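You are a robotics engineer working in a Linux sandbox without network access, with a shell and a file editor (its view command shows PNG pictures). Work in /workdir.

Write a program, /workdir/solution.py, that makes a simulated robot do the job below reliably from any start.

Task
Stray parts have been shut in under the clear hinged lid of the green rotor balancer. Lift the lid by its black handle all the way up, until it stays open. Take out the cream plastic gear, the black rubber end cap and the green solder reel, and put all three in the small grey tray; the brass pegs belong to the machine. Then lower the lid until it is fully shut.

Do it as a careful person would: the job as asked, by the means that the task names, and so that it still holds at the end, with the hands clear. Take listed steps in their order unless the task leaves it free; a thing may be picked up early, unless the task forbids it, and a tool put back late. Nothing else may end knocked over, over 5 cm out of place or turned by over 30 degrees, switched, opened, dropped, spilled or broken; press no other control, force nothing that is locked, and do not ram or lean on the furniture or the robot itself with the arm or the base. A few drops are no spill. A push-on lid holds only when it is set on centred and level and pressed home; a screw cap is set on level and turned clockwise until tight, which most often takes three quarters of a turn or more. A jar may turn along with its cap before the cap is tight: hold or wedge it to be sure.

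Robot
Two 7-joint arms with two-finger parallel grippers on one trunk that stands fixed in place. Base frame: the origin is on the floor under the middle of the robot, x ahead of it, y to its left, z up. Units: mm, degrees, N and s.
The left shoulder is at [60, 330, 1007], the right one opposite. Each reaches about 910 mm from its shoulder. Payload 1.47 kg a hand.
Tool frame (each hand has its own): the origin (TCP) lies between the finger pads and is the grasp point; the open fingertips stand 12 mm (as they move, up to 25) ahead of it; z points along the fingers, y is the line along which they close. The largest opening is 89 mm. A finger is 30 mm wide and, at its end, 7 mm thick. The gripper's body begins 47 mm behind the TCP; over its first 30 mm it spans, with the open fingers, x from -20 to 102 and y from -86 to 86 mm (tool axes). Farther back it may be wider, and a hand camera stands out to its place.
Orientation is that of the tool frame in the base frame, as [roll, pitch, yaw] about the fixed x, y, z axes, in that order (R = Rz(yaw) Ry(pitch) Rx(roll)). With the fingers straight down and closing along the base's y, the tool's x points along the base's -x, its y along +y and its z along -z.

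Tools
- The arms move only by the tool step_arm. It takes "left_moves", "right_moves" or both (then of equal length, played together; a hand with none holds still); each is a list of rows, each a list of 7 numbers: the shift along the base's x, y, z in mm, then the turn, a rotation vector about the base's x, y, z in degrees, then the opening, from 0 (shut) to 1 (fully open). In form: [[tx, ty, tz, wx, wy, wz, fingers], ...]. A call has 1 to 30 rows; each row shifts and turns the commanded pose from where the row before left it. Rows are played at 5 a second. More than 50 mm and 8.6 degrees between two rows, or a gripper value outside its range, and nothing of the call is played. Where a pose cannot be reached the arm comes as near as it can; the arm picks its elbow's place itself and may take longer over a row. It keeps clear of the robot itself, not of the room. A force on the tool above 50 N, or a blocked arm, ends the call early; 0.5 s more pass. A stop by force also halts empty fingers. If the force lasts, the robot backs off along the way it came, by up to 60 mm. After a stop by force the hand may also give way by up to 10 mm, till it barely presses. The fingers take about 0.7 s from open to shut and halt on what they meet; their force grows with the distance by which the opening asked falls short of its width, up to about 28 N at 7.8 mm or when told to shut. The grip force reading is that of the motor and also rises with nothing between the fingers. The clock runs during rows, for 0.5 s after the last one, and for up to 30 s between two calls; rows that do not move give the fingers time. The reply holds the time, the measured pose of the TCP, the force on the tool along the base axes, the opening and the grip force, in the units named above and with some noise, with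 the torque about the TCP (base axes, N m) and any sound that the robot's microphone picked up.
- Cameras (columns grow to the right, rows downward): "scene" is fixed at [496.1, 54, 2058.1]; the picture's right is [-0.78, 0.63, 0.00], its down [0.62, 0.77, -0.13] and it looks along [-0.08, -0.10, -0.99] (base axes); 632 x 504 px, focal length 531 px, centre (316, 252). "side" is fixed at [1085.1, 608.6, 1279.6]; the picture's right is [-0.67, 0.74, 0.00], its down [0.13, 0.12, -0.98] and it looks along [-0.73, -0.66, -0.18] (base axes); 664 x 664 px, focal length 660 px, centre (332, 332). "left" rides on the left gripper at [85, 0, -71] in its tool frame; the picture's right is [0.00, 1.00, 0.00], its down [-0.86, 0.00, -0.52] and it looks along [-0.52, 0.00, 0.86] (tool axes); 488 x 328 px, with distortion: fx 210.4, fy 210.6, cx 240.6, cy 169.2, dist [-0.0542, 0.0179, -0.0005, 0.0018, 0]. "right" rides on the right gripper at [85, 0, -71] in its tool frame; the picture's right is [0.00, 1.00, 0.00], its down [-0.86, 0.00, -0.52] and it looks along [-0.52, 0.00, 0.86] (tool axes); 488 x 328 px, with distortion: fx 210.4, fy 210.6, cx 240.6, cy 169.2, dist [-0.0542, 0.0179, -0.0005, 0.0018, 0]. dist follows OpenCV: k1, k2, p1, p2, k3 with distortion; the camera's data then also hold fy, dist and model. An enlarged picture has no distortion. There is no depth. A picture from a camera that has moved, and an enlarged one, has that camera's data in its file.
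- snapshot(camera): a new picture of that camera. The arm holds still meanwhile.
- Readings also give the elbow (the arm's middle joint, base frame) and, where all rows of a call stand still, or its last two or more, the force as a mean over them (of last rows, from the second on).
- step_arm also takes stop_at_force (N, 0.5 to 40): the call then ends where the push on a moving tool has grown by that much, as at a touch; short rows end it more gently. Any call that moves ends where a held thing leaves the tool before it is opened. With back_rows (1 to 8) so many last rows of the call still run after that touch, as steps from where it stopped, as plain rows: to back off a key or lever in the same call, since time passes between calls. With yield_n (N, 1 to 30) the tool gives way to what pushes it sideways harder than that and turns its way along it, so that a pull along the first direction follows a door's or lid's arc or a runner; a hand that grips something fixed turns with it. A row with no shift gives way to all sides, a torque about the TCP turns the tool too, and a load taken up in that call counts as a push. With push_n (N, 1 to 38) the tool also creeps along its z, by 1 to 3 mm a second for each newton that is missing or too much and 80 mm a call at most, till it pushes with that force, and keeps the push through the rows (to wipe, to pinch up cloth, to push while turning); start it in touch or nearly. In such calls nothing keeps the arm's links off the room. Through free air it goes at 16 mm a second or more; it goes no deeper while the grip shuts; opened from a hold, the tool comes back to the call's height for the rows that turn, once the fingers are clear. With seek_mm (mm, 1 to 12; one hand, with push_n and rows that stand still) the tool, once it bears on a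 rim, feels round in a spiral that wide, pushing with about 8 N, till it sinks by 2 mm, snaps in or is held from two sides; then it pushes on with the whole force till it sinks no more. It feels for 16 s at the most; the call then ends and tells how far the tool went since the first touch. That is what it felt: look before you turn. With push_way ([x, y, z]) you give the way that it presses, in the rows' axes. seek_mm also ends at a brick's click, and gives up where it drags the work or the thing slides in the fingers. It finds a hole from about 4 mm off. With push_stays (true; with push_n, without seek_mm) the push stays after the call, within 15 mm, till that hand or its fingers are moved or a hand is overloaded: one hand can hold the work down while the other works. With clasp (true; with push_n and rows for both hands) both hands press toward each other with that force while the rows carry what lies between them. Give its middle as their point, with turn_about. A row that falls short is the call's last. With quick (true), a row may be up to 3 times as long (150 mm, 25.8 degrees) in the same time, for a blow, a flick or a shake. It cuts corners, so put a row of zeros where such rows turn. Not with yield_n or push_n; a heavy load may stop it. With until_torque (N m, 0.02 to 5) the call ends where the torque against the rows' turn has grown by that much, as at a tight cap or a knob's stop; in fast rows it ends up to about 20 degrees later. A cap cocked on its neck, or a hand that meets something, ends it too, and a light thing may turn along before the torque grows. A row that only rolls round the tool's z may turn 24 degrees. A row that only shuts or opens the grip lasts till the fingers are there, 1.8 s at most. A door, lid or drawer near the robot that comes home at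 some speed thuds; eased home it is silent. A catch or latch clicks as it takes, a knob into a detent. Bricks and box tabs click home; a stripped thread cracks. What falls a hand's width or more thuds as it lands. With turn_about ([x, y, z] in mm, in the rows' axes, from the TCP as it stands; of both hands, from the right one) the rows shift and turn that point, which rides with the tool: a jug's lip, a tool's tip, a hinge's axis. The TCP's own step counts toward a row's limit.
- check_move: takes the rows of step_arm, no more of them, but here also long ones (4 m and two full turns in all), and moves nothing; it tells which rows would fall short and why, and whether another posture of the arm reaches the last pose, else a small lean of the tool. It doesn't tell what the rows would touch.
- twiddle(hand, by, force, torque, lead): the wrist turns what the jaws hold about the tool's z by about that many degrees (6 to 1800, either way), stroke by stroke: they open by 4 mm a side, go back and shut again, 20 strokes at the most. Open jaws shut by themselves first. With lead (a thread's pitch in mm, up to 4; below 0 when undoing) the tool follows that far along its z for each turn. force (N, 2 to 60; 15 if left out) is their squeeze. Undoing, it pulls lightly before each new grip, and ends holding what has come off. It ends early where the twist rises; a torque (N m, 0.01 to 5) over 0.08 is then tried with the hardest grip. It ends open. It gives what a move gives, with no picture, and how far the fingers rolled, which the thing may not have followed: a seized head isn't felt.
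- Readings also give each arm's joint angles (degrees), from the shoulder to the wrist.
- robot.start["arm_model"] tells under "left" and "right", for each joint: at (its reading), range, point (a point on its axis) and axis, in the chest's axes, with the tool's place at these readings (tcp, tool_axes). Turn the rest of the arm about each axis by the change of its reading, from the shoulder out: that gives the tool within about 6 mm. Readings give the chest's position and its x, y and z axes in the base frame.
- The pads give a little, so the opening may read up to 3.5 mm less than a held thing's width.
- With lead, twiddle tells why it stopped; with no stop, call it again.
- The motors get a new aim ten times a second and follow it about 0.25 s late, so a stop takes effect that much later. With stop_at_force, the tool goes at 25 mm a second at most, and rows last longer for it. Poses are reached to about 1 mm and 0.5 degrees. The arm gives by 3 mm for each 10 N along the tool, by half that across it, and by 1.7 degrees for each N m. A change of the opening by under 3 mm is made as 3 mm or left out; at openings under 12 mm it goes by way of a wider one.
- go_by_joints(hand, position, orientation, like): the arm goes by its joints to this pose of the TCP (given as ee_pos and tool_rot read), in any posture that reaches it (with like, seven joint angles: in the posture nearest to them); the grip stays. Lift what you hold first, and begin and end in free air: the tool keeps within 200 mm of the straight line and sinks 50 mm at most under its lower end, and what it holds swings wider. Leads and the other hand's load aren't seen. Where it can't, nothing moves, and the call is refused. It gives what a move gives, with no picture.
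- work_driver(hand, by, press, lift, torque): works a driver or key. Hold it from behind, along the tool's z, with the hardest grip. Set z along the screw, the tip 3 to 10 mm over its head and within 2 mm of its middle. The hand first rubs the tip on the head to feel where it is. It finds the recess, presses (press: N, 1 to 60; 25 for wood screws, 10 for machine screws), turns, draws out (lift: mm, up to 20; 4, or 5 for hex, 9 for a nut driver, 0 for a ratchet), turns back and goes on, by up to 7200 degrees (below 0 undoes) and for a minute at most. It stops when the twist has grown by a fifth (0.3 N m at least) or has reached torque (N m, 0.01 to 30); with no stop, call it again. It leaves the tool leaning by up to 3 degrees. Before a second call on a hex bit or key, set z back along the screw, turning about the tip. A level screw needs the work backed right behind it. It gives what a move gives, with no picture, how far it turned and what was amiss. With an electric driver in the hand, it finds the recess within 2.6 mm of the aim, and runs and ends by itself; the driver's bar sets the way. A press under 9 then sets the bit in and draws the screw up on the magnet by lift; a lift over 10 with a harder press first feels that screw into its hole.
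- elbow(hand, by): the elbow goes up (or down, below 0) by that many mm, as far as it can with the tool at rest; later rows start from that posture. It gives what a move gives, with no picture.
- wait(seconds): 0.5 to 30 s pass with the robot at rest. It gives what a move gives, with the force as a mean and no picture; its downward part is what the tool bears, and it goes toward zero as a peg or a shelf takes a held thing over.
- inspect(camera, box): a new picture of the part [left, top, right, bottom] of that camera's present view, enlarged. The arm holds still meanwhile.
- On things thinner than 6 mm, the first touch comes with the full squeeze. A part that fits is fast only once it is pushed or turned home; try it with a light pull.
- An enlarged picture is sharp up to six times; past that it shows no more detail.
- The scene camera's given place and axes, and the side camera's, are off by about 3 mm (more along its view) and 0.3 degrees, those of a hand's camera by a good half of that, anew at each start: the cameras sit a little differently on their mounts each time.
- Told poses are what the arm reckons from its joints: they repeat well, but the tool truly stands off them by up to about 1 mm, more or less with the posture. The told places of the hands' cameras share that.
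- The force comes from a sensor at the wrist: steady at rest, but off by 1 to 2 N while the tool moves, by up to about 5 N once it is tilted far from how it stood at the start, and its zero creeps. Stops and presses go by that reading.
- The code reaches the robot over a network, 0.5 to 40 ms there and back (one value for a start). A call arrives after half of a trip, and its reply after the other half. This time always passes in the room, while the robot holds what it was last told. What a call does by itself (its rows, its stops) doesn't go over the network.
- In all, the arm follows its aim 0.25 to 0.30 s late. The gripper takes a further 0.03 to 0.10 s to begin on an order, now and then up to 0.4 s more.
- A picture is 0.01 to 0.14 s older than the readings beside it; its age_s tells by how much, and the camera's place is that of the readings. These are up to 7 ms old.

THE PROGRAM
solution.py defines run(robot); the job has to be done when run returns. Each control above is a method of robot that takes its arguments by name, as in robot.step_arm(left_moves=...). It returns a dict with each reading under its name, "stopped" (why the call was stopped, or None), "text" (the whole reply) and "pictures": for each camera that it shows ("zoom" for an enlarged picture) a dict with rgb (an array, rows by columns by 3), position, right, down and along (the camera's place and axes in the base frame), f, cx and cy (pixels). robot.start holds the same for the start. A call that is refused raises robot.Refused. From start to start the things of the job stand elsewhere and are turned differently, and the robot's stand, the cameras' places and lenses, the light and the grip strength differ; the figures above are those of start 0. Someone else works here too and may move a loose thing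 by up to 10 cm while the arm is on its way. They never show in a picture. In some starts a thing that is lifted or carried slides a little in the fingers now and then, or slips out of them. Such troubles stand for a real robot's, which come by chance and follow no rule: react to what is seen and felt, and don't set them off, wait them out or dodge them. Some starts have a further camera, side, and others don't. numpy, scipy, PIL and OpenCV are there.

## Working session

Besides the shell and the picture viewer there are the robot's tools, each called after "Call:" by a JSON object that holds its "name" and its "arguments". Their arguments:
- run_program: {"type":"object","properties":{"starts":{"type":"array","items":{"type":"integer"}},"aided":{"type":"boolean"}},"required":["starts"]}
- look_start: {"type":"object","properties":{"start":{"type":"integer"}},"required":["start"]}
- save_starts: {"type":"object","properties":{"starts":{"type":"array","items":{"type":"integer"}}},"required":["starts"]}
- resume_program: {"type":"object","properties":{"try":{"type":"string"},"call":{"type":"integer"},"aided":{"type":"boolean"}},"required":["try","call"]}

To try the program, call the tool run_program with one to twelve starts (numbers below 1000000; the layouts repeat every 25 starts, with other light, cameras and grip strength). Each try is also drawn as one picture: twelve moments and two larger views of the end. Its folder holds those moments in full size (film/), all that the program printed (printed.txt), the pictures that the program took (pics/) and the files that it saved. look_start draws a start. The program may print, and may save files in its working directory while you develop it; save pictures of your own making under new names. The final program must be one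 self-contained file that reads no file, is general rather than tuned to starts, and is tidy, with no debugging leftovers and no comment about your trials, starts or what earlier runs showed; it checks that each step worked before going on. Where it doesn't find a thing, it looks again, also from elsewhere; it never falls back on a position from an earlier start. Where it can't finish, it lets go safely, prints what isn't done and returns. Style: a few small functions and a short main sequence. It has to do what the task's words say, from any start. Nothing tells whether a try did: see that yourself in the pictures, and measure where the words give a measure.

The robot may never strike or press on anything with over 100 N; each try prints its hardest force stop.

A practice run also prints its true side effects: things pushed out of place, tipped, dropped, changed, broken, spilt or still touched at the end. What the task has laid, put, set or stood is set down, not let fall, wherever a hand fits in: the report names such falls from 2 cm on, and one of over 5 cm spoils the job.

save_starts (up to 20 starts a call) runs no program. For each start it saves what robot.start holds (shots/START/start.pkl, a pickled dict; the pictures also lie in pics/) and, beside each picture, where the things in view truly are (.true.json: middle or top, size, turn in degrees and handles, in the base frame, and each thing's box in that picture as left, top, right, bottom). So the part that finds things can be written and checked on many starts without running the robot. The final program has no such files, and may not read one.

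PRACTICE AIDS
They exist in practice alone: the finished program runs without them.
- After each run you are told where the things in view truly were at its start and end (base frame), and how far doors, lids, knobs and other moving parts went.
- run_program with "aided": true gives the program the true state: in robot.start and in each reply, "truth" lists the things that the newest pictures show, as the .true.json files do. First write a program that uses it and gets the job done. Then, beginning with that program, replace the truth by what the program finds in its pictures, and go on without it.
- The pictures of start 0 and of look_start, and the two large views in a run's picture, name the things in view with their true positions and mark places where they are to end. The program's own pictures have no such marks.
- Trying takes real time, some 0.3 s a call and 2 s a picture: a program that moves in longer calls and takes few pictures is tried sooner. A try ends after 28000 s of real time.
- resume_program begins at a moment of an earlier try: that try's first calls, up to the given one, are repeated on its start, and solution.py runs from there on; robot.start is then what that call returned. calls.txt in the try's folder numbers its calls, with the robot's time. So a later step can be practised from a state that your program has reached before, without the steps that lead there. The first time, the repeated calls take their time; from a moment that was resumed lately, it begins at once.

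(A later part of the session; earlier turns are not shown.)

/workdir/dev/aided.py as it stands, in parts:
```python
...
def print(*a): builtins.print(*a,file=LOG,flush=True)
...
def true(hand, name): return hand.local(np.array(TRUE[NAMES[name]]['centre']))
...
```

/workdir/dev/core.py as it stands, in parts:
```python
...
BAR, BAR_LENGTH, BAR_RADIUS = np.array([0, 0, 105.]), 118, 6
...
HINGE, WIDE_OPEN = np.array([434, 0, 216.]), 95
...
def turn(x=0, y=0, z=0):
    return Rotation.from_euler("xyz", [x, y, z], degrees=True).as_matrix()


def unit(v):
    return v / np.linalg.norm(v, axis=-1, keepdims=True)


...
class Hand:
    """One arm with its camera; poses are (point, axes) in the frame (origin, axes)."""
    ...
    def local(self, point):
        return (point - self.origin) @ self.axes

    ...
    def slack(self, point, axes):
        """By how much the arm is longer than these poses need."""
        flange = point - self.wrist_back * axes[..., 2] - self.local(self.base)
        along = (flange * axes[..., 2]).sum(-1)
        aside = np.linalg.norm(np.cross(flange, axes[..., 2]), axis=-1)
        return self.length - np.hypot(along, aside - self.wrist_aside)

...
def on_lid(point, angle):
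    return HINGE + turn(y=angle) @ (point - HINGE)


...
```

```bash
cd /workdir && cat dev/aided.py && cat runs/009_start10/log.txt
```

```text
import pickle
np.set_printoptions(precision=1, suppress=True, linewidth=200)
TRUE, PICS = {}, []
import builtins
LOG=open('log.txt','w')
def print(*a): builtins.print(*a,file=LOG,flush=True)
NAMES = {"reel": "solder reel", "gear": "nylon planet gear", "cap": "axle end cap"}
def note(reply):
    for t in reply.get('truth', []): TRUE[t['name']] = t
def log(hand, tag=''):
    note(hand.reply); r = hand.reply
    print(tag, 't', r['t'], 'p', hand.pose[0], 'F', hand.force, 'gap', hand.gap, hand.read('gripper_force'), 'q', hand.read('joint angles').round().astype(int).tolist(), 'lid', TRUE['rotor balancer guard']['now'])
class Spy:
    def __init__(s, robot): s.r = robot; s.start = robot.start
    def __getattr__(s, n):
        def f(**k):
            r = getattr(s.r, n)(**k); note(r)
            extra = [l for l in r['text'].split('\n') if not l.startswith(('t:', 'left_', 'right_', 'chest', 'right joints', 'left joints'))]
            if n in ('step_arm', 'wait') and extra: print('   !', extra)
            return r
        return f
def shot(hand, tag, target=None, radius=None, camera=None):
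    camera = camera or hand.side
    r = hand.robot.snapshot(camera=camera); p = r['pictures'][camera]; z = None
    if target is not None:
        d = hand.origin + target - p['position']; depth = d @ p['along']
        u, v, k = p['cx'] + p['f'] * (d @ p['right']) / depth, p['cy'] + p['f'] * (d @ p['down']) / depth, p['f'] * radius / depth
        H, W = p['rgb'].shape[:2]
        z = hand.robot.inspect(camera=camera, box=[int(max(0, u - k * W / H)), int(max(0, v - k)), int(min(W, u + k * W / H)), int(min(H, v + k))])['pictures']['zoom']
    PICS.append(dict(tag=tag, pic=p, zoom=z, truth=dict(TRUE), seen=[t['name'] for t in r.get('truth', [])], pose=hand.pose, origin=hand.origin, gap=hand.gap))
def true(hand, name): return hand.local(np.array(TRUE[NAMES[name]]['centre']))
def true_tray(hand):
    t = TRUE['parts tray']; return tray_solid(hand.local(np.array(t['centre'])), t['yaw'])

def run(robot):
    try: job(Spy(robot))
    finally: pickle.dump(PICS, open('pics.pkl', 'wb'))

def job(robot):
    note(robot.start)
    left, hand = Hand(robot, 'left'), Hand(robot, 'right')
    left.shift(np.array([-100, 250, 60.])); log(left, 'parked')
    hand.origin = np.array(TRUE['rotor balancer guard']['pivot']) - HINGE
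    home = hand.pose
    shot(hand, 'scene0', camera='scene')
    for p in ([55, 0, 310], [-115, 0, 240]):
        hand.move((np.array(p, float), home[1])); shot(hand, 'bar', BAR, 70)
    hand.opening = 32
    pre = backed(bar_grip(0), 50)
    hand.move((pre[0] + [-20, 0, 80], pre[1]), pre); log(hand, 'pre')
    hand.move(bar_grip(0), step=8, stop_at_force=8); hand.grip(0); log(hand, 'grip')
    top = farthest(hand, bar_grip); print('top', top, farthest(hand, bar_push), farthest(hand, lip_grip))
    direct = top > WIDE_OPEN + .5
    if direct:
        swing(hand, bar_grip, 0, 93.5); swing(hand, bar_grip, 93.5, top, step=.2, stop_at_force=8)
        hand.grip(22); hand.move(backed(hand.pose, 100)); hand.grip(89); shot(hand, 'top', on_lid(BAR, 95), 90)
    else:
        a = min(top - 1, 90)
        swing(hand, bar_grip, 0, a); hand.grip(22); hand.move(backed(hand.pose, 100)); hand.grip(89); shot(hand, 'top', on_lid(BAR, a), 90)
        hand.grip(0); hand.move(backed(bar_push(a), 70)); hand.move(bar_push(a - 1), step=10); log(hand, 'tips')
        swing(hand, bar_push, a - 1, 93.5, step=1); swing(hand, bar_push, 93.5, farthest(hand, bar_push), step=.2, stop_at_force=8)
        hand.move(backed(hand.pose, 70), backed(bar_grip(88), 75)); hand.grip(89); shot(hand, 'top', on_lid(BAR, 95), 90)
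    log(hand, 'open')
    survey = np.array([20, 0, 270.]), downward(0, 50)
    hand.move((np.array([60, -10, 480.]), bar_grip(50)[1]), survey)
    placed = {}
    for attempt in range(7):
        hand.opening = 89
        hand.move(survey); log(hand, 'survey'); shot(hand, 'survey', DISC, 150); shot(hand, 'scene', camera='scene')
        tray = true_tray(hand)
        todo = [n for n in SIZES if outline(true(hand, n), tray) > -10]
        if not todo: break
        name = todo[0]
        for again in range(3):
            centre = true(hand, name)
            spin = TRUE.get('rotor balancer spindle', {}).get('now', 0)
            pegs = [post(DISC + turn(z=spin + k) @ X * PEG_CIRCLE, PEG_RADIUS, DISC[2] + PEG_HEIGHT) for k in (30, 150, 270)]
            others = [part_solid(n, true(hand, n)) for n in SIZES if n != name]
            score, pose, gap, room, info = plan_grasp(hand, name, centre, FIXED + pegs + others + [tray])
            print(name, TRUE[NAMES[name]], 'grasp', room.round(1), gap, np.array(info))
            hand.move(hover(hand, *pose)); shot(hand, 'hover ' + name, centre, 70)
            if np.linalg.norm(true(hand, name) - centre) < 2: break
            print('MOVED', centre, true(hand, name))
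        hand.grip(gap)
        hand.move((pose[0] + 35 * Z, pose[1]))
        hand.move((pose[0] + 4 * Z, pose[1]), step=5, stop_at_force=6); log(hand, 'near')
        hand.move((pose[0] - 9 * Z, pose[1]), step=1, stop_at_force=3); log(hand, f'touch {hand.pose[0][2]-pose[0][2]:.1f}')
        hand.shift((2.5 + fingertip(2 * SIZES[name][0]) - fingertip(gap)) * Z); log(hand, f'eased {hand.pose[0][2]-pose[0][2]:.1f}')
        hand.grip(0); log(hand, 'gripped')
        held = hand.pose[1].T @ (centre - hand.pose[0]) * [1, 0, 1]
        hand.shift(35 * Z, step=10); log(hand, 'lifted'); print('   in hand', hand.pose[1].T @ (true(hand, name) - hand.pose[0]), held, TRUE[NAMES[name]]['tilt'])
        mid = np.array([tray.x, tray.y, 0]); heading = hand.bearing(mid)
        view = mid + 190 * Z - 100 * (turn(z=heading) @ X), downward(heading, 35)
        gate = np.array([130, 60, 175.]), downward(35, 28)
        ok = hand.move(hover(hand, *pose), gate, view); log(hand, 'view')
        if not ok or hand.gap < 8:
            print('LOST', TRUE[NAMES[name]]); hand.shift(40 * Z); hand.grip(89); shot(hand, 'lost'); hand.move(gate); continue
        shot(hand, 'tray held ' + name); tray = true_tray(hand)
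        pose, spot, room, pinfo = plan_place(hand, name, held, info[1], tray, FIXED + others)
        print('place', spot, room.round(1), np.array(pinfo), tray)
        ok = hand.move(hover(hand, pose[0] + 20 * Z, pose[1]), (pose[0] + 62 * Z, pose[1]))
        print('   in hand', hand.pose[1].T @ (true(hand, name) - hand.pose[0]), TRUE[NAMES[name]]['tilt'], 'tray', true_tray(hand)[:2])
        if ok and hand.move((pose[0] + 10 * Z, pose[1]), step=5, stop_at_force=6):
            hand.move((pose[0] - 10 * Z, pose[1]), step=1, stop_at_force=3)
        log(hand, f'down {hand.pose[0][2]-pose[0][2]:.1f}')
        hand.shift(1 * Z); hand.grip(2 * SIZES[name][0] + 8); hand.shift(62 * Z, step=12)
        hand.opening = 89; hand.move(view); shot(hand, 'tray', mid + 20 * Z, 130); print('   put', true(hand, name), TRUE[NAMES[name]]['tilt'], true_tray(hand)[:2])
    hand.move((np.array([60, -10, 480.]), bar_grip(50)[1]), backed(bar_grip(88), 75)); shot(hand, 'top', on_lid(BAR, 95), 90)
    a = TRUE['rotor balancer guard']['now']
    if not direct:
        hand.grip(26); hand.move(backed(lip_grip(a), 45)); hand.move(lip_grip(a), step=5, stop_at_force=6); log(hand, 'lip'); hand.grip(0); log(hand, 'lip held')
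        b = min(top - 1, 90); swing(hand, lip_grip, a, b, step=1); hand.grip(26); hand.move(backed(hand.pose, 45), backed(bar_grip(b), 100)); hand.grip(89); shot(hand, 'top', on_lid(BAR, b), 90); a = b
    hand.grip(22); hand.move(backed(bar_grip(a), 35)); hand.move(bar_grip(a), step=5, stop_at_force=6); hand.grip(0); log(hand, 'bar held')
    swing(hand, bar_grip, a, 1.5); swing(hand, bar_grip, 1.5, -1.5, step=.2, stop_at_force=10)
    hand.grip(32); hand.move(backed(hand.pose, 100)); hand.grip(89); shot(hand, 'shut', BAR, 90)
    hand.shift(100 * Z); log(hand, 'end')
parked t 2.6 p [ 226.5  579.8 1289.3] F [ 0.1 -0.3 -0.2] gap 88.7 0.1 q [78, -57, -25, 69, -56, 155, -169] lid -0.0
pre t 12.3 p [-45.4 -21.9 142.5] F [-1.   0.  -0.5] gap 31.6 0.0 q [-26, -37, 39, 166, -55, -11, -14] lid -0.0
grip t 16.8 p [ -8.  -22.3 111.7] F [-1.1  0.1  1.3] gap 11.5 20.8 q [-56, -37, 68, 162, -42, -25, -19] lid -0.0
top 89.0 96.5 96.5
swing 8.0 off [-0.3 -0.3 -4.7] t 18.5 p [-19.4 -22.3 167.9] F [  4.1   2.  -11.7] gap 11.5 20.5 q [-27, -34, 38, 162, -54, -10, -17] lid 7.3
swing 16.0 off [-1.8 -0.4 -6.6] t 20.3 p [-23.8 -22.4 228.1] F [ -5.5   0.6 -12.6] gap 11.5 21.2 q [0, -37, 14, 160, -51, 6, -26] lid 15.0
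swing 24.0 off [-3.6 -0.6 -5.9] t 22.1 p [-19.6 -22.6 290.6] F [ -9.9   0.2 -11. ] gap 11.5 21.1 q [11, -40, 6, 155, -44, 15, -35] lid 23.0
swing 32.0 off [-4.9 -0.4 -4.2] t 23.8 p [ -6.4 -22.4 352.7] F [-13.2  -0.2  -9.3] gap 11.5 21.2 q [14, -40, 4, 147, -41, 21, -40] lid 31.1
swing 40.0 off [-5.3 -0.4 -1.9] t 25.6 p [ 16.1 -22.4 412.7] F [-11.6  -0.8  -7.7] gap 11.5 21.3 q [16, -36, 2, 137, -38, 25, -44] lid 39.4
swing 48.0 off [-5.3 -0.3 -1.1] t 27.3 p [ 46.8 -22.3 467.5] F [-9.9 -1.2 -7.5] gap 11.5 20.8 q [17, -31, 1, 127, -37, 26, -47] lid 47.6
swing 56.0 off [-6.3 -0.6 -1.2] t 29.1 p [ 83.7 -22.6 516.3] F [-9.3 -0.5 -7.1] gap 11.5 20.5 q [16, -23, 0, 116, -37, 26, -49] lid 55.5
swing 64.0 off [-5.7 -0.5 -0.2] t 30.9 p [128.8 -22.5 560.3] F [-8.2  0.1 -7.2] gap 11.5 21.3 q [16, -15, -1, 104, -36, 24, -51] lid 63.7
swing 72.0 off [-5.9 -0.4 -0.6] t 32.6 p [178.7 -22.4 596.3] F [-8.   0.  -7.8] gap 11.5 20.6 q [15, -5, -2, 91, -35, 23, -53] lid 71.6
swing 80.0 off [-5.4 -0.4 -0.5] t 34.4 p [234.1 -22.4 625.4] F [-7.3 -1.3 -7.8] gap 11.5 20.8 q [14, 8, -2, 76, -33, 21, -56] lid 79.7
swing 88.0 off [-5.3 -0.2 -0.5] t 36.2 p [292.8 -22.2 647.1] F [-6.9 -2.4 -7.4] gap 11.5 21.5 q [11, 26, 1, 46, -25, 31, -67] lid 87.6
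tips t 49.7 p [269.2 -48.8 642.4] F [-1.4  0.5 -1.2] gap 0.0 15.4 q [-12, 32, 60, 44, 98, -24, -136] lid 87.6
   ! ['right hand out of reach, approached as far as the arm can: row 1 (row 1: the arm is stretched; short by 4.0 mm and 0.0 degrees)']
swing 93.5 off [-45.8  -0.6 -11.6] t 50.6 p [272.2 -48.2 642.8] F [-1.  -0.2 -1.5] gap 0.0 14.9 q [-8, 38, 71, 31, 96, -30, -150] lid 87.6
   ! ["stopped in row 11 (right hand): the force on the tool changed by as much as was asked; the commanded pose now lies on the row's line, as far along as the tool got"]
swing 96.5 off [-65.8  -0.2 -19. ] t 54.3 p [275.3 -47.8 639.2] F [-2.7  1.1 -1.2] gap 0.0 15.2 q [-10, 37, 69, 35, 95, -29, -146] lid 87.6
open t 60.8 p [225.3 -22.9 661. ] F [-1.3  0.1 -0.9] gap 88.3 0.1 q [20, 8, -9, 69, -27, 25, -62] lid 87.6
survey t 67.2 p [ 20.2   0.7 270.8] F [-0.6  0.4 -0.5] gap 88.3 0.2 q [4, -28, 14, 146, -33, 16, 49] lid 87.6
reel {'name': 'solder reel', 'centre': [719.0, -231.0, 881.0], 'size': [56.0, 53.0, 30.0], 'yaw': -8.0, 'tilt': 0, 'foot_top_z': [866.0, 896.0]} grasp 10.2 70 [28. 20.  0.  0.]
near t 75.0 p [224.4 -54.1  98.3] F [-0.5  0.3  0. ] gap 70.4 0.0 q [22, 31, -19, 93, 29, 43, -49] lid 87.6
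touch -5.6 t 78.8 p [225.1 -52.3  88.5] F [-0.9  0.3  2.2] gap 70.7 0.4 q [21, 32, -18, 94, 30, 41, -50] lid 87.6
eased -1.8 t 80.0 p [224.9 -52.3  92.3] F [ 0.1  0.2 -0.2] gap 70.4 0.1 q [21, 32, -18, 94, 30, 42, -50] lid 87.6
gripped t 81.3 p [224.9 -52.2  92.4] F [-0.4  0.3 -0.4] gap 55.2 20.3 q [21, 32, -18, 94, 30, 42, -50] lid 87.6
lifted t 83.1 p [224.8 -52.3 127.5] F [-0.3  0.5 -1.5] gap 55.2 21.2 q [21, 29, -19, 91, 28, 46, -48] lid 87.6
   in hand [-1.1 -0.5 11.9] [-1.7  0.  11.5] 0
view t 87.1 p [-46.6 298.3 190.1] F [-0.3  0.8 -1.9] gap 55.2 20.8 q [52, 3, -2, 124, 0, 18, 0] lid 87.6
place [ 55.2 382.7  19. ] 7.8 [-10.  20.] Solid(x=np.float64(20.0), y=np.float64(373.0), half_x=np.float64(95.0), half_y=np.float64(70.0), top=50, bottom=0, yaw=-174.0, corner=28, wall=13)
   in hand [-0.9 -0.4 11.9] 0 tray (np.float64(20.0), np.float64(373.0))
   ! ["stopped in row 14 (right hand): the force on the tool changed by as much as was asked; the commanded pose now lies on the row's line, as far along as the tool got"]
down 0.3 t 97.4 p [ 53.7 381.6  30.7] F [0.3 0.2 0.1] gap 55.2 20.9 q [54, 45, -7, 82, 3, 34, 8] lid 87.6
   put [ 56. 383.  19.] 0 (np.float64(20.0), np.float64(373.0))
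survey t 107.0 p [ 20.1  -0.8 269.9] F [-0.7  0.3 -0.7] gap 88.7 0.1 q [22, -27, -2, 145, -50, 21, 60] lid 87.6
gear {'name': 'nylon planet gear', 'centre': [608.0, -170.0, 872.0], 'size': [48.0, 48.0, 12.0], 'yaw': -170.0, 'tilt': 0, 'foot_top_z': [866.0, 878.0]} grasp 10.0 64 [12. 20.  0.  0.]
near t 114.7 p [111.6   8.4  99. ] F [-0.1  0.5 -0.3] gap 63.9 0.0 q [46, 14, -32, 121, 23, 30, -30] lid 87.6
   ! ["stopped in row 12 (right hand): the force on the tool changed by as much as was asked; the commanded pose now lies on the row's line, as far along as the tool got"]
touch -4.7 t 118.5 p [112.5   7.7  90.2] F [-0.2  0.4 -0.2] gap 63.9 0.0 q [48, 15, -34, 121, 26, 29, -32] lid 87.6
eased 0.4 t 119.7 p [112.6   7.8  95.3] F [-0.1 -0.1 -0.6] gap 63.9 0.1 q [48, 15, -34, 121, 26, 30, -32] lid 87.6
gripped t 121.5 p [112.8   7.7  95.6] F [-0.2  0.2 -0.4] gap 44.3 20.9 q [49, 15, -34, 121, 26, 30, -32] lid 87.6
lifted t 123.2 p [113.1   7.7 130.5] F [-0.2  0.2 -0.5] gap 44.3 20.3 q [50, 11, -36, 119, 20, 34, -27] lid 87.6
   in hand [-3.8 -0.  23.6] [-4.4 -0.  23.5] 0
view t 127.0 p [-46.3 298.1 190.1] F [-0.4  0.4 -1.3] gap 44.3 20.8 q [68, 3, -18, 125, 2, 17, -2] lid 87.6
place [-27.6 367.2  10. ] 7.5 [-40.  20.] Solid(x=np.float64(20.0), y=np.float64(373.0), half_x=np.float64(95.0), half_y=np.float64(70.0), top=50, bottom=0, yaw=-173.0, corner=28, wall=13)
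   in hand [-4.2 -0.1 23.8] 0 tray (np.float64(20.0), np.float64(373.0))
   ! ["stopped in row 14 (right hand): the force on the tool changed by as much as was asked; the commanded pose now lies on the row's line, as far along as the tool got"]
down -0.1 t 137.7 p [-30.2 366.   33.5] F [-0.1  0.1 -0.2] gap 44.3 21.0 q [75, 38, -24, 96, -1, 36, 50] lid 87.6
   put [-27. 367.  10.] 0 (np.float64(20.0), np.float64(373.0))
survey t 147.6 p [ 19.7   0.  270.3] F [-0.7  0.1 -0.6] gap 88.7 0.1 q [34, -27, -13, 144, -58, 25, 66] lid 87.6
cap {'name': 'axle end cap', 'centre': [772.0, -142.0, 878.0], 'size': [26.0, 26.0, 24.0], 'yaw': -56.0, 'tilt': 0, 'foot_top_z': [866.0, 890.0]} grasp 7.2 42 [12. 20.  0.  0.]
near t 156.0 p [276.1  35.9 100.2] F [ 0.   0.3 -0.7] gap 42.5 0.1 q [28, 45, -22, 73, 27, 48, -27] lid 87.6
   ! ["stopped in row 11 (right hand): the force on the tool changed by as much as was asked; the commanded pose now lies on the row's line, as far along as the tool got"]
touch -3.0 t 159.8 p [276.4  35.6  93.7] F [ 0.1  0.2 -0.1] gap 42.5 0.1 q [29, 46, -24, 73, 29, 48, -28] lid 87.6
eased -0.1 t 160.9 p [276.4  35.6  96.6] F [-0.1  0.4 -0.7] gap 42.5 0.0 q [29, 45, -24, 72, 29, 48, -28] lid 87.6
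gripped t 162.5 p [276.6  35.8  97.5] F [0.2 0.4 0.2] gap 18.9 20.8 q [29, 45, -24, 72, 29, 48, -28] lid 87.6
lifted t 164.2 p [275.5  35.6 132.2] F [ 0.1  0.1 -0.4] gap 18.9 21.1 q [29, 43, -24, 70, 27, 52, -27] lid 87.6
   in hand [-2.6 -0.4 19.5] [-2.9 -0.  19.7] 0
view t 168.2 p [-44.7 297.6 190.1] F [-0.2  0.6 -1.2] gap 18.9 20.8 q [58, 3, -9, 124, 1, 17, -1] lid 87.6
place [ -1. 401.  16.] 1.9 [30. 20.] Solid(x=np.float64(20.0), y=np.float64(373.0), half_x=np.float64(95.0), half_y=np.float64(70.0), top=50, bottom=0, yaw=-174.0, corner=28, wall=13)
   in hand [-2.7  0.1 20.2] 1 tray (np.float64(20.0), np.float64(373.0))
   ! ["stopped in row 12 (right hand): the force on the tool changed by as much as was asked; the commanded pose now lies on the row's line, as far along as the tool got"]
down -0.1 t 178.1 p [ -1.6 396.8  35.4] F [-0.4  0.5 -0.3] gap 18.9 20.8 q [52, 41, -3, 86, 19, 36, -43] lid 87.6
   put [ -1. 401.  16.] 0 (np.float64(20.0), np.float64(373.0))
survey t 187.6 p [ 20.6   0.  270.7] F [-0.7  0.3 -0.7] gap 88.3 0.0 q [31, -27, -10, 144, -56, 23, 64] lid 87.6
lip t 199.2 p [248.1 -22.3 602.7] F [-0.7  0.3 -1.2] gap 26.4 0.0 q [49, 13, -51, 80, -66, -1, -14] lid 87.6
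lip held t 201.3 p [248.2 -22.3 602.2] F [-1.  -1.2 -2.4] gap 4.7 19.7 q [49, 13, -51, 80, -65, -1, -15] lid 87.6
swing 88.0 off [-2.  -0.4 -1. ] t 202.5 p [249.4 -22.4 602.9] F [-5.9 -1.1 -4.6] gap 4.7 19.9 q [47, 12, -48, 80, -62, 0, -19] lid 87.8
bar held t 216.0 p [297.9 -22.2 646.8] F [-0.6  0.2 -1. ] gap 11.2 20.5 q [30, 30, -35, 45, 7, 29, -80] lid 87.8
swing 80.1 off [ 1.1 -0.2 -0.1] t 217.8 p [241.6 -22.2 626.3] F [4.3 0.5 0.2] gap 11.5 21.0 q [55, 13, -51, 75, -10, 18, -70] lid 80.3
swing 72.3 off [0.9 0.  1. ] t 219.5 p [187.3 -22.  599. ] F [3.6 0.5 0.5] gap 11.5 20.1 q [70, -5, -54, 89, -46, 24, -47] lid 72.5
swing 64.4 off [-0.7 -0.2  1.1] t 221.3 p [136.2 -22.2 563.7] F [1.7 0.4 3.5] gap 11.5 21.2 q [68, -19, -42, 100, -64, 34, -36] lid 64.6
swing 56.5 off [-1.4 -0.5  2.2] t 223.1 p [ 91.5 -22.5 522.8] F [-0.8 -0.3  4.2] gap 11.5 21.2 q [64, -28, -34, 112, -68, 40, -32] lid 56.8
swing 48.7 off [-2.2 -0.1  2.4] t 224.8 p [ 52.9 -22.1 475.4] F [-1.2 -0.1  3.3] gap 11.5 21.1 q [62, -35, -29, 122, -69, 44, -29] lid 48.9
swing 40.8 off [-1.9  0.   1.4] t 226.6 p [ 22.2 -22.  421.7] F [-1.3 -1.1  2.4] gap 11.5 21.5 q [60, -41, -27, 132, -72, 45, -24] lid 40.9
swing 33.0 off [-1.6 -0.1  0.5] t 228.3 p [ -0.8 -22.1 364.5] F [-0.4  0.3  1.5] gap 11.5 21.3 q [57, -44, -25, 141, -74, 44, -19] lid 32.9
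swing 25.1 off [-1.2 -0.1  0.7] t 230.1 p [-15.8 -22.1 305.6] F [-1.  -0.1  0.6] gap 11.5 21.0 q [56, -45, -27, 149, -78, 41, -13] lid 25.1
swing 17.2 off [-1.  -0.1  0.4] t 231.9 p [-22.6 -22.1 244.6] F [0.3 0.  0.2] gap 11.5 20.7 q [54, -43, -29, 154, -86, 37, -5] lid 17.2
swing 9.4 off [-0.9 -0.4  0.4] t 233.6 p [-21.1 -22.4 183.5] F [ 0.5 -0.3  1.7] gap 11.5 20.5 q [55, -35, -34, 156, -97, 32, 7] lid 9.4
swing 1.5 off [-0.9 -0.   0.6] t 235.4 p [-11.4 -22.  123.4] F [ 0.4 -0.3  1.6] gap 11.5 20.4 q [58, -23, -41, 154, -112, 26, 24] lid 1.5
   ! ["stopped in row 12 (right hand): the force on the tool changed by as much as was asked; the commanded pose now lies on the row's line, as far along as the tool got"]
swing -1.5 off [-3.7 -0.  11.7] t 239.3 p [ -8.3 -22.  111.8] F [-0.1  0.2 -0.5] gap 11.5 20.8 q [59, -19, -43, 153, -114, 24, 27] lid -0.0
end t 245.6 p [-85.9 -21.2 276.1] F [-0.3  0.5 -0.7] gap 88.7 0.1 q [56, -57, -19, 157, -64, 52, -20] lid -0.0
```

```bash
cd /workdir && for s in 0 1 5 6 12; do echo == $s; grep -E "^top|^tips|swing 9[0-9]|swing 88|MOVED|LOST|^open|out of reach|left the|^lip|grasp|^place" runs/009_start$s/log.txt | cut -c1-230; done; python -c "
import pickle,numpy as np
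s=pickle.load(open('shots/10/start.pkl','rb'))
m=s['arm_model']['right']
for k,v in m.items(): print(k,v)
"; cat dev/kin.py
```

```text
== 0
top 96.4 96.5 96.5
swing 93.5 off [-4.5 -0.2  0.3] t 38.1 p [335.6 -22.2 658.9] F [-5.8 -0.6 -4. ] gap 11.2 28.1 q [31, 14, -23, 59, -10, 35, -74] lid 92.9
swing 96.4 off [-10.5   0.1  -0.7] t 42.3 p [352.1 -21.9 662.1] F [-0.7  2.1 -4.1] gap 11.2 28.2 q [26, 23, -21, 44, -4, 43, -78] lid 95.0
open t 47.5 p [257.1 -25.5 693.3] F [ 0.8 -1.2 -0.2] gap 88.7 0.0 q [37, 2, -22, 66, -21, 43, -69] lid 95.0
reel {'name': 'solder reel', 'centre': [589.0, -244.0, 881.0], 'size': [56.0, 53.0, 30.0], 'yaw': -166.0, 'tilt': 0, 'foot_top_z': [866.0, 896.0]} grasp 10.5 70 [-36.  20.   0.   0.]
place [162.9 367.8  19. ] 7.0 [60. 20.] Solid(x=np.float64(184.0), y=np.float64(331.0), half_x=np.float64(95.0), half_y=np.float64(70.0), top=50, bottom=0, yaw=-52.0, corner=28, wall=13)
gear {'name': 'nylon planet gear', 'centre': [626.0, -162.0, 872.0], 'size': [48.0, 48.0, 12.0], 'yaw': 164.0, 'tilt': 0, 'foot_top_z': [866.0, 878.0]} grasp 44.1 64 [-4. 20.  0.  0.]
place [213.6 293.2  10. ] 8.2 [-90.  20.] Solid(x=np.float64(184.0), y=np.float64(331.0), half_x=np.float64(95.0), half_y=np.float64(70.0), top=50, bottom=0, yaw=-52.0, corner=28, wall=13)
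cap {'name': 'axle end cap', 'centre': [664.0, -258.0, 878.0], 'size': [26.0, 26.0, 24.0], 'yaw': 106.0, 'tilt': 0, 'foot_top_z': [866.0, 890.0]} grasp 29.4 42 [-4. 20.  0.  0.]
place [192.4 330.   16. ] 6.3 [80. 20.] Solid(x=np.float64(184.0), y=np.float64(331.0), half_x=np.float64(95.0), half_y=np.float64(70.0), top=50, bottom=0, yaw=-52.0, corner=28, wall=13)
== 1
top 91.9 96.5 96.5
swing 90.0 off [-5.2 -0.3  1.4] t 38.1 p [308.  -22.3 653.5] F [-4.  -0.9 -5.7] gap 11.8 22.2 q [18, 22, 21, 48, -57, 48, -44] lid 90.0
tips t 51.0 p [282.9 -47.3 646.7] F [ 1.5 -0.5 -0.4] gap 0.0 13.0 q [0, 6, 22, 76, -104, 11, 99] lid 90.0
swing 93.5 off [-3.3  1.1  0.5] t 52.9 p [314.7 -46.5 654.9] F [-5.5 -1.7 -2.6] gap 0.0 12.8 q [1, 14, 22, 68, -98, 11, 89] lid 93.0
swing 96.5 off [-11.2   1.9  -0.4] t 57.4 p [329.9 -45.7 657.8] F [-0.9  1.   0.2] gap 0.0 12.8 q [2, 18, 23, 63, -95, 11, 85] lid 95.0
open t 63.3 p [225.5 -23.5 660.2] F [ 1.3 -0.4 -0.3] gap 88.9 0.0 q [9, 2, 27, 73, -59, 43, -34] lid 95.0
reel {'name': 'solder reel', 'centre': [688.0, -59.0, 881.0], 'size': [56.0, 53.0, 30.0], 'yaw': -34.0, 'tilt': 0, 'foot_top_z': [866.0, 896.0]} grasp 24.8 70 [-4. 20.  0.  0.]
place [150.6 280.5  19. ] 6.9 [-40.  20.] Solid(x=np.float64(198.0), y=np.float64(288.0), half_x=np.float64(95.0), half_y=np.float64(70.0), top=50, bottom=0, yaw=-171.0, corner=28, wall=13)
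gear {'name': 'nylon planet gear', 'centre': [513.0, -15.0, 872.0], 'size': [48.0, 48.0, 12.0], 'yaw': 47.0, 'tilt': 0, 'foot_top_z': [866.0, 878.0]} grasp 9.3 64 [ 4. 20.  0.  0.]
place [219.8 303.6  10. ] 7.9 [10. 28.] Solid(x=np.float64(198.0), y=np.float64(288.0), half_x=np.float64(95.0), half_y=np.float64(70.0), top=50, bottom=0, yaw=-171.0, corner=28, wall=13)
cap {'name': 'axle end cap', 'centre': [574.0, -97.0, 878.0], 'size': [26.0, 26.0, 24.0], 'yaw': -116.0, 'tilt': 0, 'foot_top_z': [866.0, 890.0]} grasp 7.1 42 [-12.  20.   0.   0.]
place [207.7 265.2  16. ] -1.9 [ 0. 20.] Solid(x=np.float64(198.0), y=np.float64(288.0), half_x=np.float64(95.0), half_y=np.float64(70.0), top=50, bottom=0, yaw=-171.0, corner=28, wall=13)
lip t 197.9 p [299.9 -20.6 623.6] F [ 1.6 -0.6 -0.7] gap 25.8 0.1 q [68, 16, -50, 72, -46, 24, -33] lid 95.0
lip held t 200.0 p [299.9 -20.7 622.7] F [-0.2 -1.3 -2.8] gap 4.9 21.3 q [68, 16, -50, 72, -45, 24, -33] lid 95.0
swing 90.0 off [2.5 1.4 0.3] t 202.0 p [267.5 -20.6 610.3] F [10.   1.7 -0.6] gap 4.9 21.0 q [87, 7, -64, 82, -74, 25, -10] lid 90.4
== 5
top 88.4 96.5 96.5
tips t 48.5 p [263.8 -47.4 640.2] F [-2.4  0.7  1. ] gap 0.0 20.3 q [15, 12, 4, 70, -101, 9, 97] lid 87.8
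swing 93.5 off [-2.2  0.9  0.3] t 51.0 p [315.8 -46.7 654.7] F [-8.9 -0.4 -1.6] gap 0.0 20.1 q [11, 26, 9, 52, -80, 8, 73] lid 93.0
swing 96.5 off [-10.9   1.3  -0.6] t 55.2 p [330.2 -46.3 657.6] F [-5.   2.8  1.6] gap 0.0 20.5 q [11, 31, 12, 46, -75, 9, 65] lid 95.0
open t 60.8 p [225.9 -23.8 660.3] F [-1.7  0.9  0.5] gap 88.8 0.2 q [18, 12, 18, 61, -58, 43, -38] lid 95.0
reel {'name': 'solder reel', 'centre': [703.0, 14.0, 881.0], 'size': [56.0, 53.0, 30.0], 'yaw': -8.0, 'tilt': 0, 'foot_top_z': [866.0, 896.0]} grasp 17.3 70 [-4. 20.  0.  0.]
LOST {'name': 'solder reel', 'centre': [641.0, 33.0, 881.0], 'size': [56.0, 53.0, 30.0], 'yaw': -5.0, 'tilt': 0, 'foot_top_z': [866.0, 896.0]}
reel {'name': 'solder reel', 'centre': [641.0, 33.0, 881.0], 'size': [56.0, 53.0, 30.0], 'yaw': -5.0, 'tilt': 0, 'foot_top_z': [866.0, 896.0]} grasp 38.8 70 [-4. 20.  0.  0.]
place [ 36.2 302.8  19. ] 6.7 [-50.  20.] Solid(x=np.float64(84.0), y=np.float64(307.0), half_x=np.float64(95.0), half_y=np.float64(70.0), top=50, bottom=0, yaw=-175.0, corner=28, wall=13)
gear {'name': 'nylon planet gear', 'centre': [575.0, -29.0, 872.0], 'size': [48.0, 48.0, 12.0], 'yaw': -42.0, 'tilt': 0, 'foot_top_z': [866.0, 878.0]} grasp 9.0 64 [12. 20.  0.  0.]
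place [119.3 316.1  10. ] 8.1 [ 0. 20.] Solid(x=np.float64(84.0), y=np.float64(307.0), half_x=np.float64(95.0), half_y=np.float64(70.0), top=50, bottom=0, yaw=-175.0, corner=28, wall=13)
cap {'name': 'axle end cap', 'centre': [665.0, -68.0, 878.0], 'size': [26.0, 26.0, 24.0], 'yaw': -151.0, 'tilt': 0, 'foot_top_z': [866.0, 890.0]} grasp 15.9 42 [-4. 20.  0.  0.]
place [123.  274.3  16. ] 0.3 [40. 20.] Solid(x=np.float64(84.0), y=np.float64(307.0), half_x=np.float64(95.0), half_y=np.float64(70.0), top=50, bottom=0, yaw=-175.0, corner=28, wall=13)
lip t 221.6 p [299.7 -22.1 621.9] F [-1.9  1.1  0.9] gap 26.1 0.0 q [41, 24, -24, 57, -43, 26, -38] lid 95.0
lip held t 223.1 p [299.7 -22.1 622.3] F [-2.3  0.9  0.9] gap 5.0 27.1 q [41, 24, -24, 57, -43, 26, -38] lid 95.0
== 6
top 93.8 96.5 96.5
swing 90.0 off [-4.9 -0.3  2.1] t 38.4 p [308.3 -22.3 654.2] F [-6.2 -0.9 -6.9] gap 11.6 27.9 q [8, 15, 23, 59, -51, 41, -46] lid 90.3
tips t 51.4 p [283.5 -46.9 647.5] F [-0.3  0.4 -0.6] gap 0.0 23.4 q [-90, -18, 87, 90, -36, -15, 53] lid 90.3
swing 93.5 off [-1.4  0.7  0.7] t 53.4 p [316.6 -46.9 655.1] F [-5.6 -0.5 -2.2] gap 0.0 22.2 q [-115, -17, 114, 81, -36, -12, 50] lid 93.2
swing 96.5 off [-11.1   1.4  -0.2] t 57.6 p [330.  -46.2 658. ] F [-2.2  1.5  0.6] gap 0.0 22.7 q [-125, -18, 125, 76, -35, -11, 48] lid 95.0
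open t 63.5 p [226.  -23.7 660.2] F [-0.4 -0.1 -0.3] gap 88.8 0.1 q [-16, -5, 40, 81, -46, 34, -41] lid 95.0
reel {'name': 'solder reel', 'centre': [659.0, -88.0, 881.0], 'size': [56.0, 53.0, 30.0], 'yaw': 21.0, 'tilt': 0, 'foot_top_z': [866.0, 896.0]} grasp 25.4 70 [-4. 20.  0.  0.]
place [-26.4 361.3  19. ] 6.6 [ 0. 20.] Solid(x=np.float64(-1.0), y=np.float64(402.0), half_x=np.float64(95.0), half_y=np.float64(70.0), top=50, bottom=0, yaw=58.0, corner=28, wall=13)
gear {'name': 'nylon planet gear', 'centre': [525.0, -71.0, 872.0], 'size': [48.0, 48.0, 12.0], 'yaw': 139.0, 'tilt': 0, 'foot_top_z': [866.0, 878.0]} grasp 10.1 64 [28. 20.  0.  0.]
place [ 19.3 445.9  10. ] 8.0 [10. 20.] Solid(x=np.float64(-1.0), y=np.float64(402.0), half_x=np.float64(95.0), half_y=np.float64(70.0), top=50, bottom=0, yaw=58.0, corner=28, wall=13)
cap {'name': 'axle end cap', 'centre': [589.0, -173.0, 878.0], 'size': [26.0, 26.0, 24.0], 'yaw': 129.0, 'tilt': 0, 'foot_top_z': [866.0, 890.0]} grasp 6.1 42 [-20.  20.   0.   0.]
place [  2.2 407.1  16. ] 5.7 [ 0. 20.] Solid(x=np.float64(-1.0), y=np.float64(402.0), half_x=np.float64(95.0), half_y=np.float64(70.0), top=50, bottom=0, yaw=58.0, corner=28, wall=13)
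lip t 204.0 p [300.7 -21.9 623.3] F [-0.1  0.6 -0.3] gap 25.6 0.1 q [32, 6, -10, 77, -61, 25, -28] lid 95.0
lip held t 206.4 p [300.5 -21.7 622.5] F [-1.7 -0.6  0. ] gap 4.8 27.3 q [32, 6, -10, 77, -61, 25, -28] lid 95.0
swing 90.0 off [4.3 0.  0.5] t 208.4 p [269.3 -22.  610.5] F [ 7.8  2.2 -0.3] gap 4.8 27.4 q [34, -1, -10, 87, -82, 24, -9] lid 90.5
== 12
top 93.8 96.5 96.5
swing 90.0 off [-5.4 -0.4 -1.6] t 38.0 p [307.8 -22.4 650.5] F [-6.4 -1.7 -3.8] gap 11.6 27.6 q [8, 14, 22, 60, -51, 41, -46] lid 89.3
tips t 51.3 p [283.5 -47.1 647.3] F [-0.6 -0.1  2.5] gap 0.0 22.6 q [-90, -18, 87, 90, -36, -15, 54] lid 89.3
swing 93.5 off [-2.5  1.   0.6] t 53.3 p [315.5 -46.6 655. ] F [-7.2 -0.7  0.4] gap 0.0 22.6 q [-115, -17, 114, 81, -36, -12, 51] lid 93.1
swing 96.5 off [-11.2   1.3   0.2] t 57.5 p [329.9 -46.3 658.4] F [-4.9 -0.2  1. ] gap 0.0 22.8 q [-126, -18, 127, 76, -35, -10, 48] lid 95.0
open t 63.2 p [225.4 -23.1 661.3] F [-0.3 -0.5  2. ] gap 88.7 0.1 q [-15, -5, 40, 81, -45, 34, -42] lid 95.0
reel {'name': 'solder reel', 'centre': [690.0, -116.0, 881.0], 'size': [56.0, 53.0, 30.0], 'yaw': -117.0, 'tilt': 0, 'foot_top_z': [866.0, 896.0]} grasp 18.0 70 [-4. 20.  0.  0.]
place [ 47.2 391.7  19. ] 7.3 [-50.  20.] Solid(x=np.float64(5.0), y=np.float64(396.0), half_x=np.float64(95.0), half_y=np.float64(70.0), top=50, bottom=0, yaw=166.0, corner=28, wall=13)
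gear {'name': 'nylon planet gear', 'centre': [591.0, -23.0, 872.0], 'size': [48.0, 48.0, 12.0], 'yaw': 141.0, 'tilt': 0, 'foot_top_z': [866.0, 878.0]} grasp 23.5 64 [-4. 20.  0.  0.]
place [-41.6 407.6  10. ] 6.9 [-70.  20.] Solid(x=np.float64(5.0), y=np.float64(396.0), half_x=np.float64(95.0), half_y=np.float64(70.0), top=50, bottom=0, yaw=166.0, corner=28, wall=13)
cap {'name': 'axle end cap', 'centre': [659.0, -42.0, 878.0], 'size': [26.0, 26.0, 24.0], 'yaw': -17.0, 'tilt': 0, 'foot_top_z': [866.0, 890.0]} grasp 12.7 42 [-4. 20.  0.  0.]
LOST {'name': 'axle end cap', 'centre': [574.0, 5.0, 878.0], 'size': [26.0, 26.0, 24.0], 'yaw': -20.0, 'tilt': 0, 'foot_top_z': [866.0, 890.0]}
cap {'name': 'axle end cap', 'centre': [574.0, 5.0, 878.0], 'size': [26.0, 26.0, 24.0], 'yaw': -20.0, 'tilt': 0, 'foot_top_z': [866.0, 890.0]} grasp 33.7 42 [-4. 20.  0.  0.]
place [ -0.8 397.5  16. ] 6.5 [-70.  20.] Solid(x=np.float64(5.0), y=np.float64(396.0), half_x=np.float64(95.0), half_y=np.float64(70.0), top=50, bottom=0, yaw=166.0, corner=28, wall=13)
lip t 238.4 p [300.7 -22.4 622.7] F [-0.2  0.   1.9] gap 25.7 0.0 q [-2, 7, 28, 76, -69, 28, -25] lid 95.0
lip held t 240.0 p [300.6 -22.5 622.3] F [-1.  -0.1  2.1] gap 4.8 27.2 q [-2, 7, 28, 76, -69, 28, -25] lid 95.0
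swing 90.0 off [ 2.4 -0.9  0. ] t 242.0 p [267.4 -22.9 610. ] F [6.  2.2 2.8] gap 4.8 27.0 q [-3, -1, 26, 88, -82, 23, -8] lid 90.3
at [60.37, -40.16, -28.5, 99.16, -20.05, 116.01, -151.22]
range [[-175.0, 175.0], [-116.0, 118.0], [-175.0, 175.0], [-3.0, 181.0], [-175.0, 175.0], [-95.0, 178.0], [-175.0, 175.0]]
point [[60.0, -330.0, 0.0], [60.0, -330.0, 0.0], [-33.4, -494.3, 223.9], [5.8, -476.0, 253.7], [260.5, -366.4, 469.1], [260.5, -366.4, 469.1], [327.1, -329.9, 372.1]]
axis [[0.0, 0.0, 1.0], [-0.8693, 0.4943, 0.0], [-0.3188, -0.5606, 0.7642], [-0.5837, 0.7514, 0.3077], [0.788, 0.4328, 0.4379], [-0.4812, 0.8766, -0.0005], [-0.0004, -0.0008, -1.0]]
slides [False, False, False, False, False, False, False]
tcp [327.0, -330.0, 222.3]
tool_axes [[-1.0, 0.0004, 0.0004], [0.0004, 1.0, -0.0008], [-0.0004, -0.0008, -1.0]]
import numpy as np,pickle
from scipy.spatial.transform import Rotation as Rot
from scipy.optimize import least_squares
st=pickle.load(open('/workdir/shots/0/start.pkl','rb'))
M=st['arm_model']; CH=np.array([0,0,1007.])
def rod(a,t):
    K=np.array([[0,-a[2],a[1]],[a[2],0,-a[0]],[-a[1],a[0],0]]);return np.eye(3)+np.sin(t)*K+(1-np.cos(t))*K@K
def fk(h,q,all=False):
    m=M[h];R=np.eye(3);t=np.zeros(3);P=[];A=[]
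    for a,p,q0,qi in zip(m['axis'],m['point'],m['at'],q):
        a=np.array(a);a=a/np.linalg.norm(a);p=np.array(p)
        P.append(R@p+t+CH);A.append(R@a)
        r=rod(a,np.radians(qi-q0));t=t+R@(p-r@p);R=R@r
    x=R@np.array(m['tcp'])+t+CH;T=R@np.array(m['tool_axes']).T
    return (x,T,np.array(P),np.array(A)) if all else (x,T)
def ik(h,x,T,q0,it=60,w=200):
    q=np.array(q0,float);lo,hi=np.array(M[h]['range']).T
    for _ in range(it):
        p,R,P,A=fk(h,q,True)
        e=np.r_[x-p,w*Rot.from_matrix(T@R.T).as_rotvec()]
        if np.linalg.norm(e)<.05:break
        J=np.r_[np.cross(A,p-P).T,w*A.T]
        dq=J.T@np.linalg.solve(J@J.T+(15**2)*np.eye(6),e)
        dq*=min(1,.3/np.abs(dq).max())
        q=np.clip(q+np.degrees(dq),lo,hi)
    p,R=fk(h,q)
    return q,np.linalg.norm(x-p),np.degrees(Rot.from_matrix(T@R.T).magnitude())
```

```bash
cd /workdir && cat > /tmp/a.py <<'E'
import sys,pickle; sys.path.insert(0,'dev')
from core import *
np.set_printoptions(precision=1,suppress=True,linewidth=200)
class R: start=pickle.load(open('shots/0/start.pkl','rb'))
h=Hand(R,'right')
print(h.base,h.length,h.wrist_back,h.wrist_aside)
def push(angle,pitch,yaw,side,rolled,ahead=31):
    axes=turn(y=pitch)@turn(z=yaw)@(np.c_[Z,-Y,X] if rolled else np.c_[Y,Z,X])
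    return on_lid(BAR-side*Y,angle)-ahead*axes[:,2],axes
for rolled,pitch in ((0,-2),(0,0),(0,3),(1,-10),(1,-5),(1,0)):
  for yaw in (0,5,10,15,20):
    out=[]
    for x,y in ((492,-30),(492,-80),(492,-130),(492,-180),(442,-30),(442,-180)):
        h.origin=np.array([x,y,800.])
        p,a=push(95.5,pitch,yaw,40,rolled)
        fl=p-h.wrist_back*a[:,2]-h.local(h.base)
        out.append((h.slack(p,a),np.degrees(np.arccos(unit(fl)@a[:,2]))))
    print(rolled,pitch,yaw,np.array(out).T[0],np.array(out).T[1])
for i in range(15):
    import json
    t=json.load(open(f'shots/{i}/pics/000_scene.true.json'))
    t=t if isinstance(t,list) else t.get('things',t)
    g=[k for k in t if k['name']=='rotor balancer guard'][0]
    print(i,np.array(g['pivot'])-HINGE,end='; ')
E
python /tmp/a.py
```

```text
[  60.1 -330.1 1007. ] 648.8031988600621 246.74365999999998 76.04675888665668
0 -2 0 [-31.6 -16.9  -5.2   3.5   5.9  43.2] [42.9 41.5 40.3 39.3 45.8 42.2]
0 -2 5 [-27.4 -13.6  -2.9   4.8  10.7  44.8] [39.9 39.  38.4 38.2 42.8 41. ]
0 -2 10 [-24.7 -11.8  -2.    4.9  13.9  45. ] [37.7 37.5 37.6 38.1 40.5 40.9]
0 -2 15 [-23.4 -11.3  -2.3   3.6  15.6  43.8] [36.5 37.  37.9 39.2 39.2 41.8]
0 -2 20 [-23.3 -12.1  -3.9   1.   15.9  41.1] [36.5 37.7 39.3 41.2 38.9 43.6]
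0 0 0 [-35.1 -20.4  -8.6   0.1   2.   39.4] [45.1 43.8 42.7 41.8 48.  44.7]
0 0 5 [-30.6 -16.9  -6.1   1.6   7.   41.1] [42.3 41.5 41.  40.8 45.1 43.6]
0 0 10 [-27.7 -14.9  -5.1   1.7  10.4  41.3] [40.2 40.  40.2 40.7 43.  43.5]
0 0 15 [-26.3 -14.3  -5.4   0.4  12.3  40.2] [39.1 39.6 40.4 41.6 41.7 44.2]
0 0 20 [-26.1 -15.   -7.1  -2.3  12.8  37.5] [38.9 40.1 41.7 43.5 41.4 45.9]
0 3 0 [-41.2 -26.3 -14.5  -5.8  -4.6  32.9] [48.4 47.3 46.3 45.6 51.3 48.5]
0 3 5 [-36.3 -22.6 -11.8  -4.1   0.8  34.7] [45.8 45.2 44.8 44.6 48.7 47.5]
0 3 10 [-33.1 -20.4 -10.6  -4.    4.5  35.1] [43.9 43.8 44.  44.5 46.7 47.3]
0 3 15 [-31.4 -19.6 -10.8  -5.2   6.6  33.9] [42.8 43.3 44.2 45.3 45.4 47.9]
0 3 20 [-31.1 -20.2 -12.5  -8.    7.3  31.2] [42.6 43.7 45.2 46.9 45.  49.3]
1 -10 0 [-21.3  -7.1   4.1  12.3  17.8  53.8] [34.5 32.4 30.6 29.1 37.3 31.9]
1 -10 5 [-18.4  -5.    5.4  13.   21.4  54.7] [30.6 29.1 28.1 27.5 33.4 30.3]
1 -10 10 [-16.8  -4.1   5.8  12.9  23.4  54.7] [27.7 27.1 27.  27.6 30.5 30.3]
1 -10 15 [-16.3  -4.    5.6  12.2  24.3  53.9] [26.3 26.7 27.7 29.3 28.9 31.7]
1 -10 20 [-16.4  -4.5   4.5  10.3  24.3  51.8] [26.5 28.  29.9 32.3 28.8 34.5]
1 -5 0 [-27.  -12.5  -0.9   7.6  11.1  48. ] [39.7 38.  36.6 35.5 42.6 38.4]
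1 -5 5 [-23.2  -9.6   1.1   8.8  15.5  49.4] [36.4 35.3 34.6 34.2 39.3 37.1]
1 -5 10 [-20.9  -8.1   1.9   8.8  18.3  49.5] [34.  33.6 33.7 34.2 36.8 36.9]
1 -5 15 [-19.9  -7.7   1.5   7.7  19.7  48.4] [32.7 33.2 34.1 35.5 35.4 38. ]
1 -5 20 [-19.9  -8.4  -0.    5.2  19.9  45.9] [32.8 34.1 35.8 37.8 35.2 40.1]
1 0 0 [-35.1 -20.4  -8.6   0.1   2.   39.4] [45.1 43.8 42.7 41.8 48.  44.7]
1 0 5 [-30.6 -16.9  -6.1   1.6   7.   41.1] [42.3 41.5 41.  40.8 45.1 43.6]
1 0 10 [-27.7 -14.9  -5.1   1.7  10.4  41.3] [40.2 40.  40.2 40.7 43.  43.5]
1 0 15 [-26.3 -14.3  -5.4   0.4  12.3  40.2] [39.1 39.6 40.4 41.6 41.7 44.2]
1 0 20 [-26.1 -15.   -7.1  -2.3  12.8  37.5] [38.9 40.1 41.7 43.5 41.4 45.9]
0 [ 392. -180.  800.]; 1 [392. -30. 800.]; 2 [ 442. -130.  800.]; 3 [392. -80. 800.]; 4 [ 442. -130.  800.]; 5 [442. -30. 800.]; 6 [392. -80. 800.]; 7 [ 392. -180.  800.]; 8 [ 492. -130.  800.]; 9 [ 492. -180.  800.]; 10 [ 492. -180.  800.]; 11 [392. -80. 800.]; 12 [392. -80. 800.]; 13 [ 442. -130.  800.]; 14 [ 392. -180.  800.]; 
```

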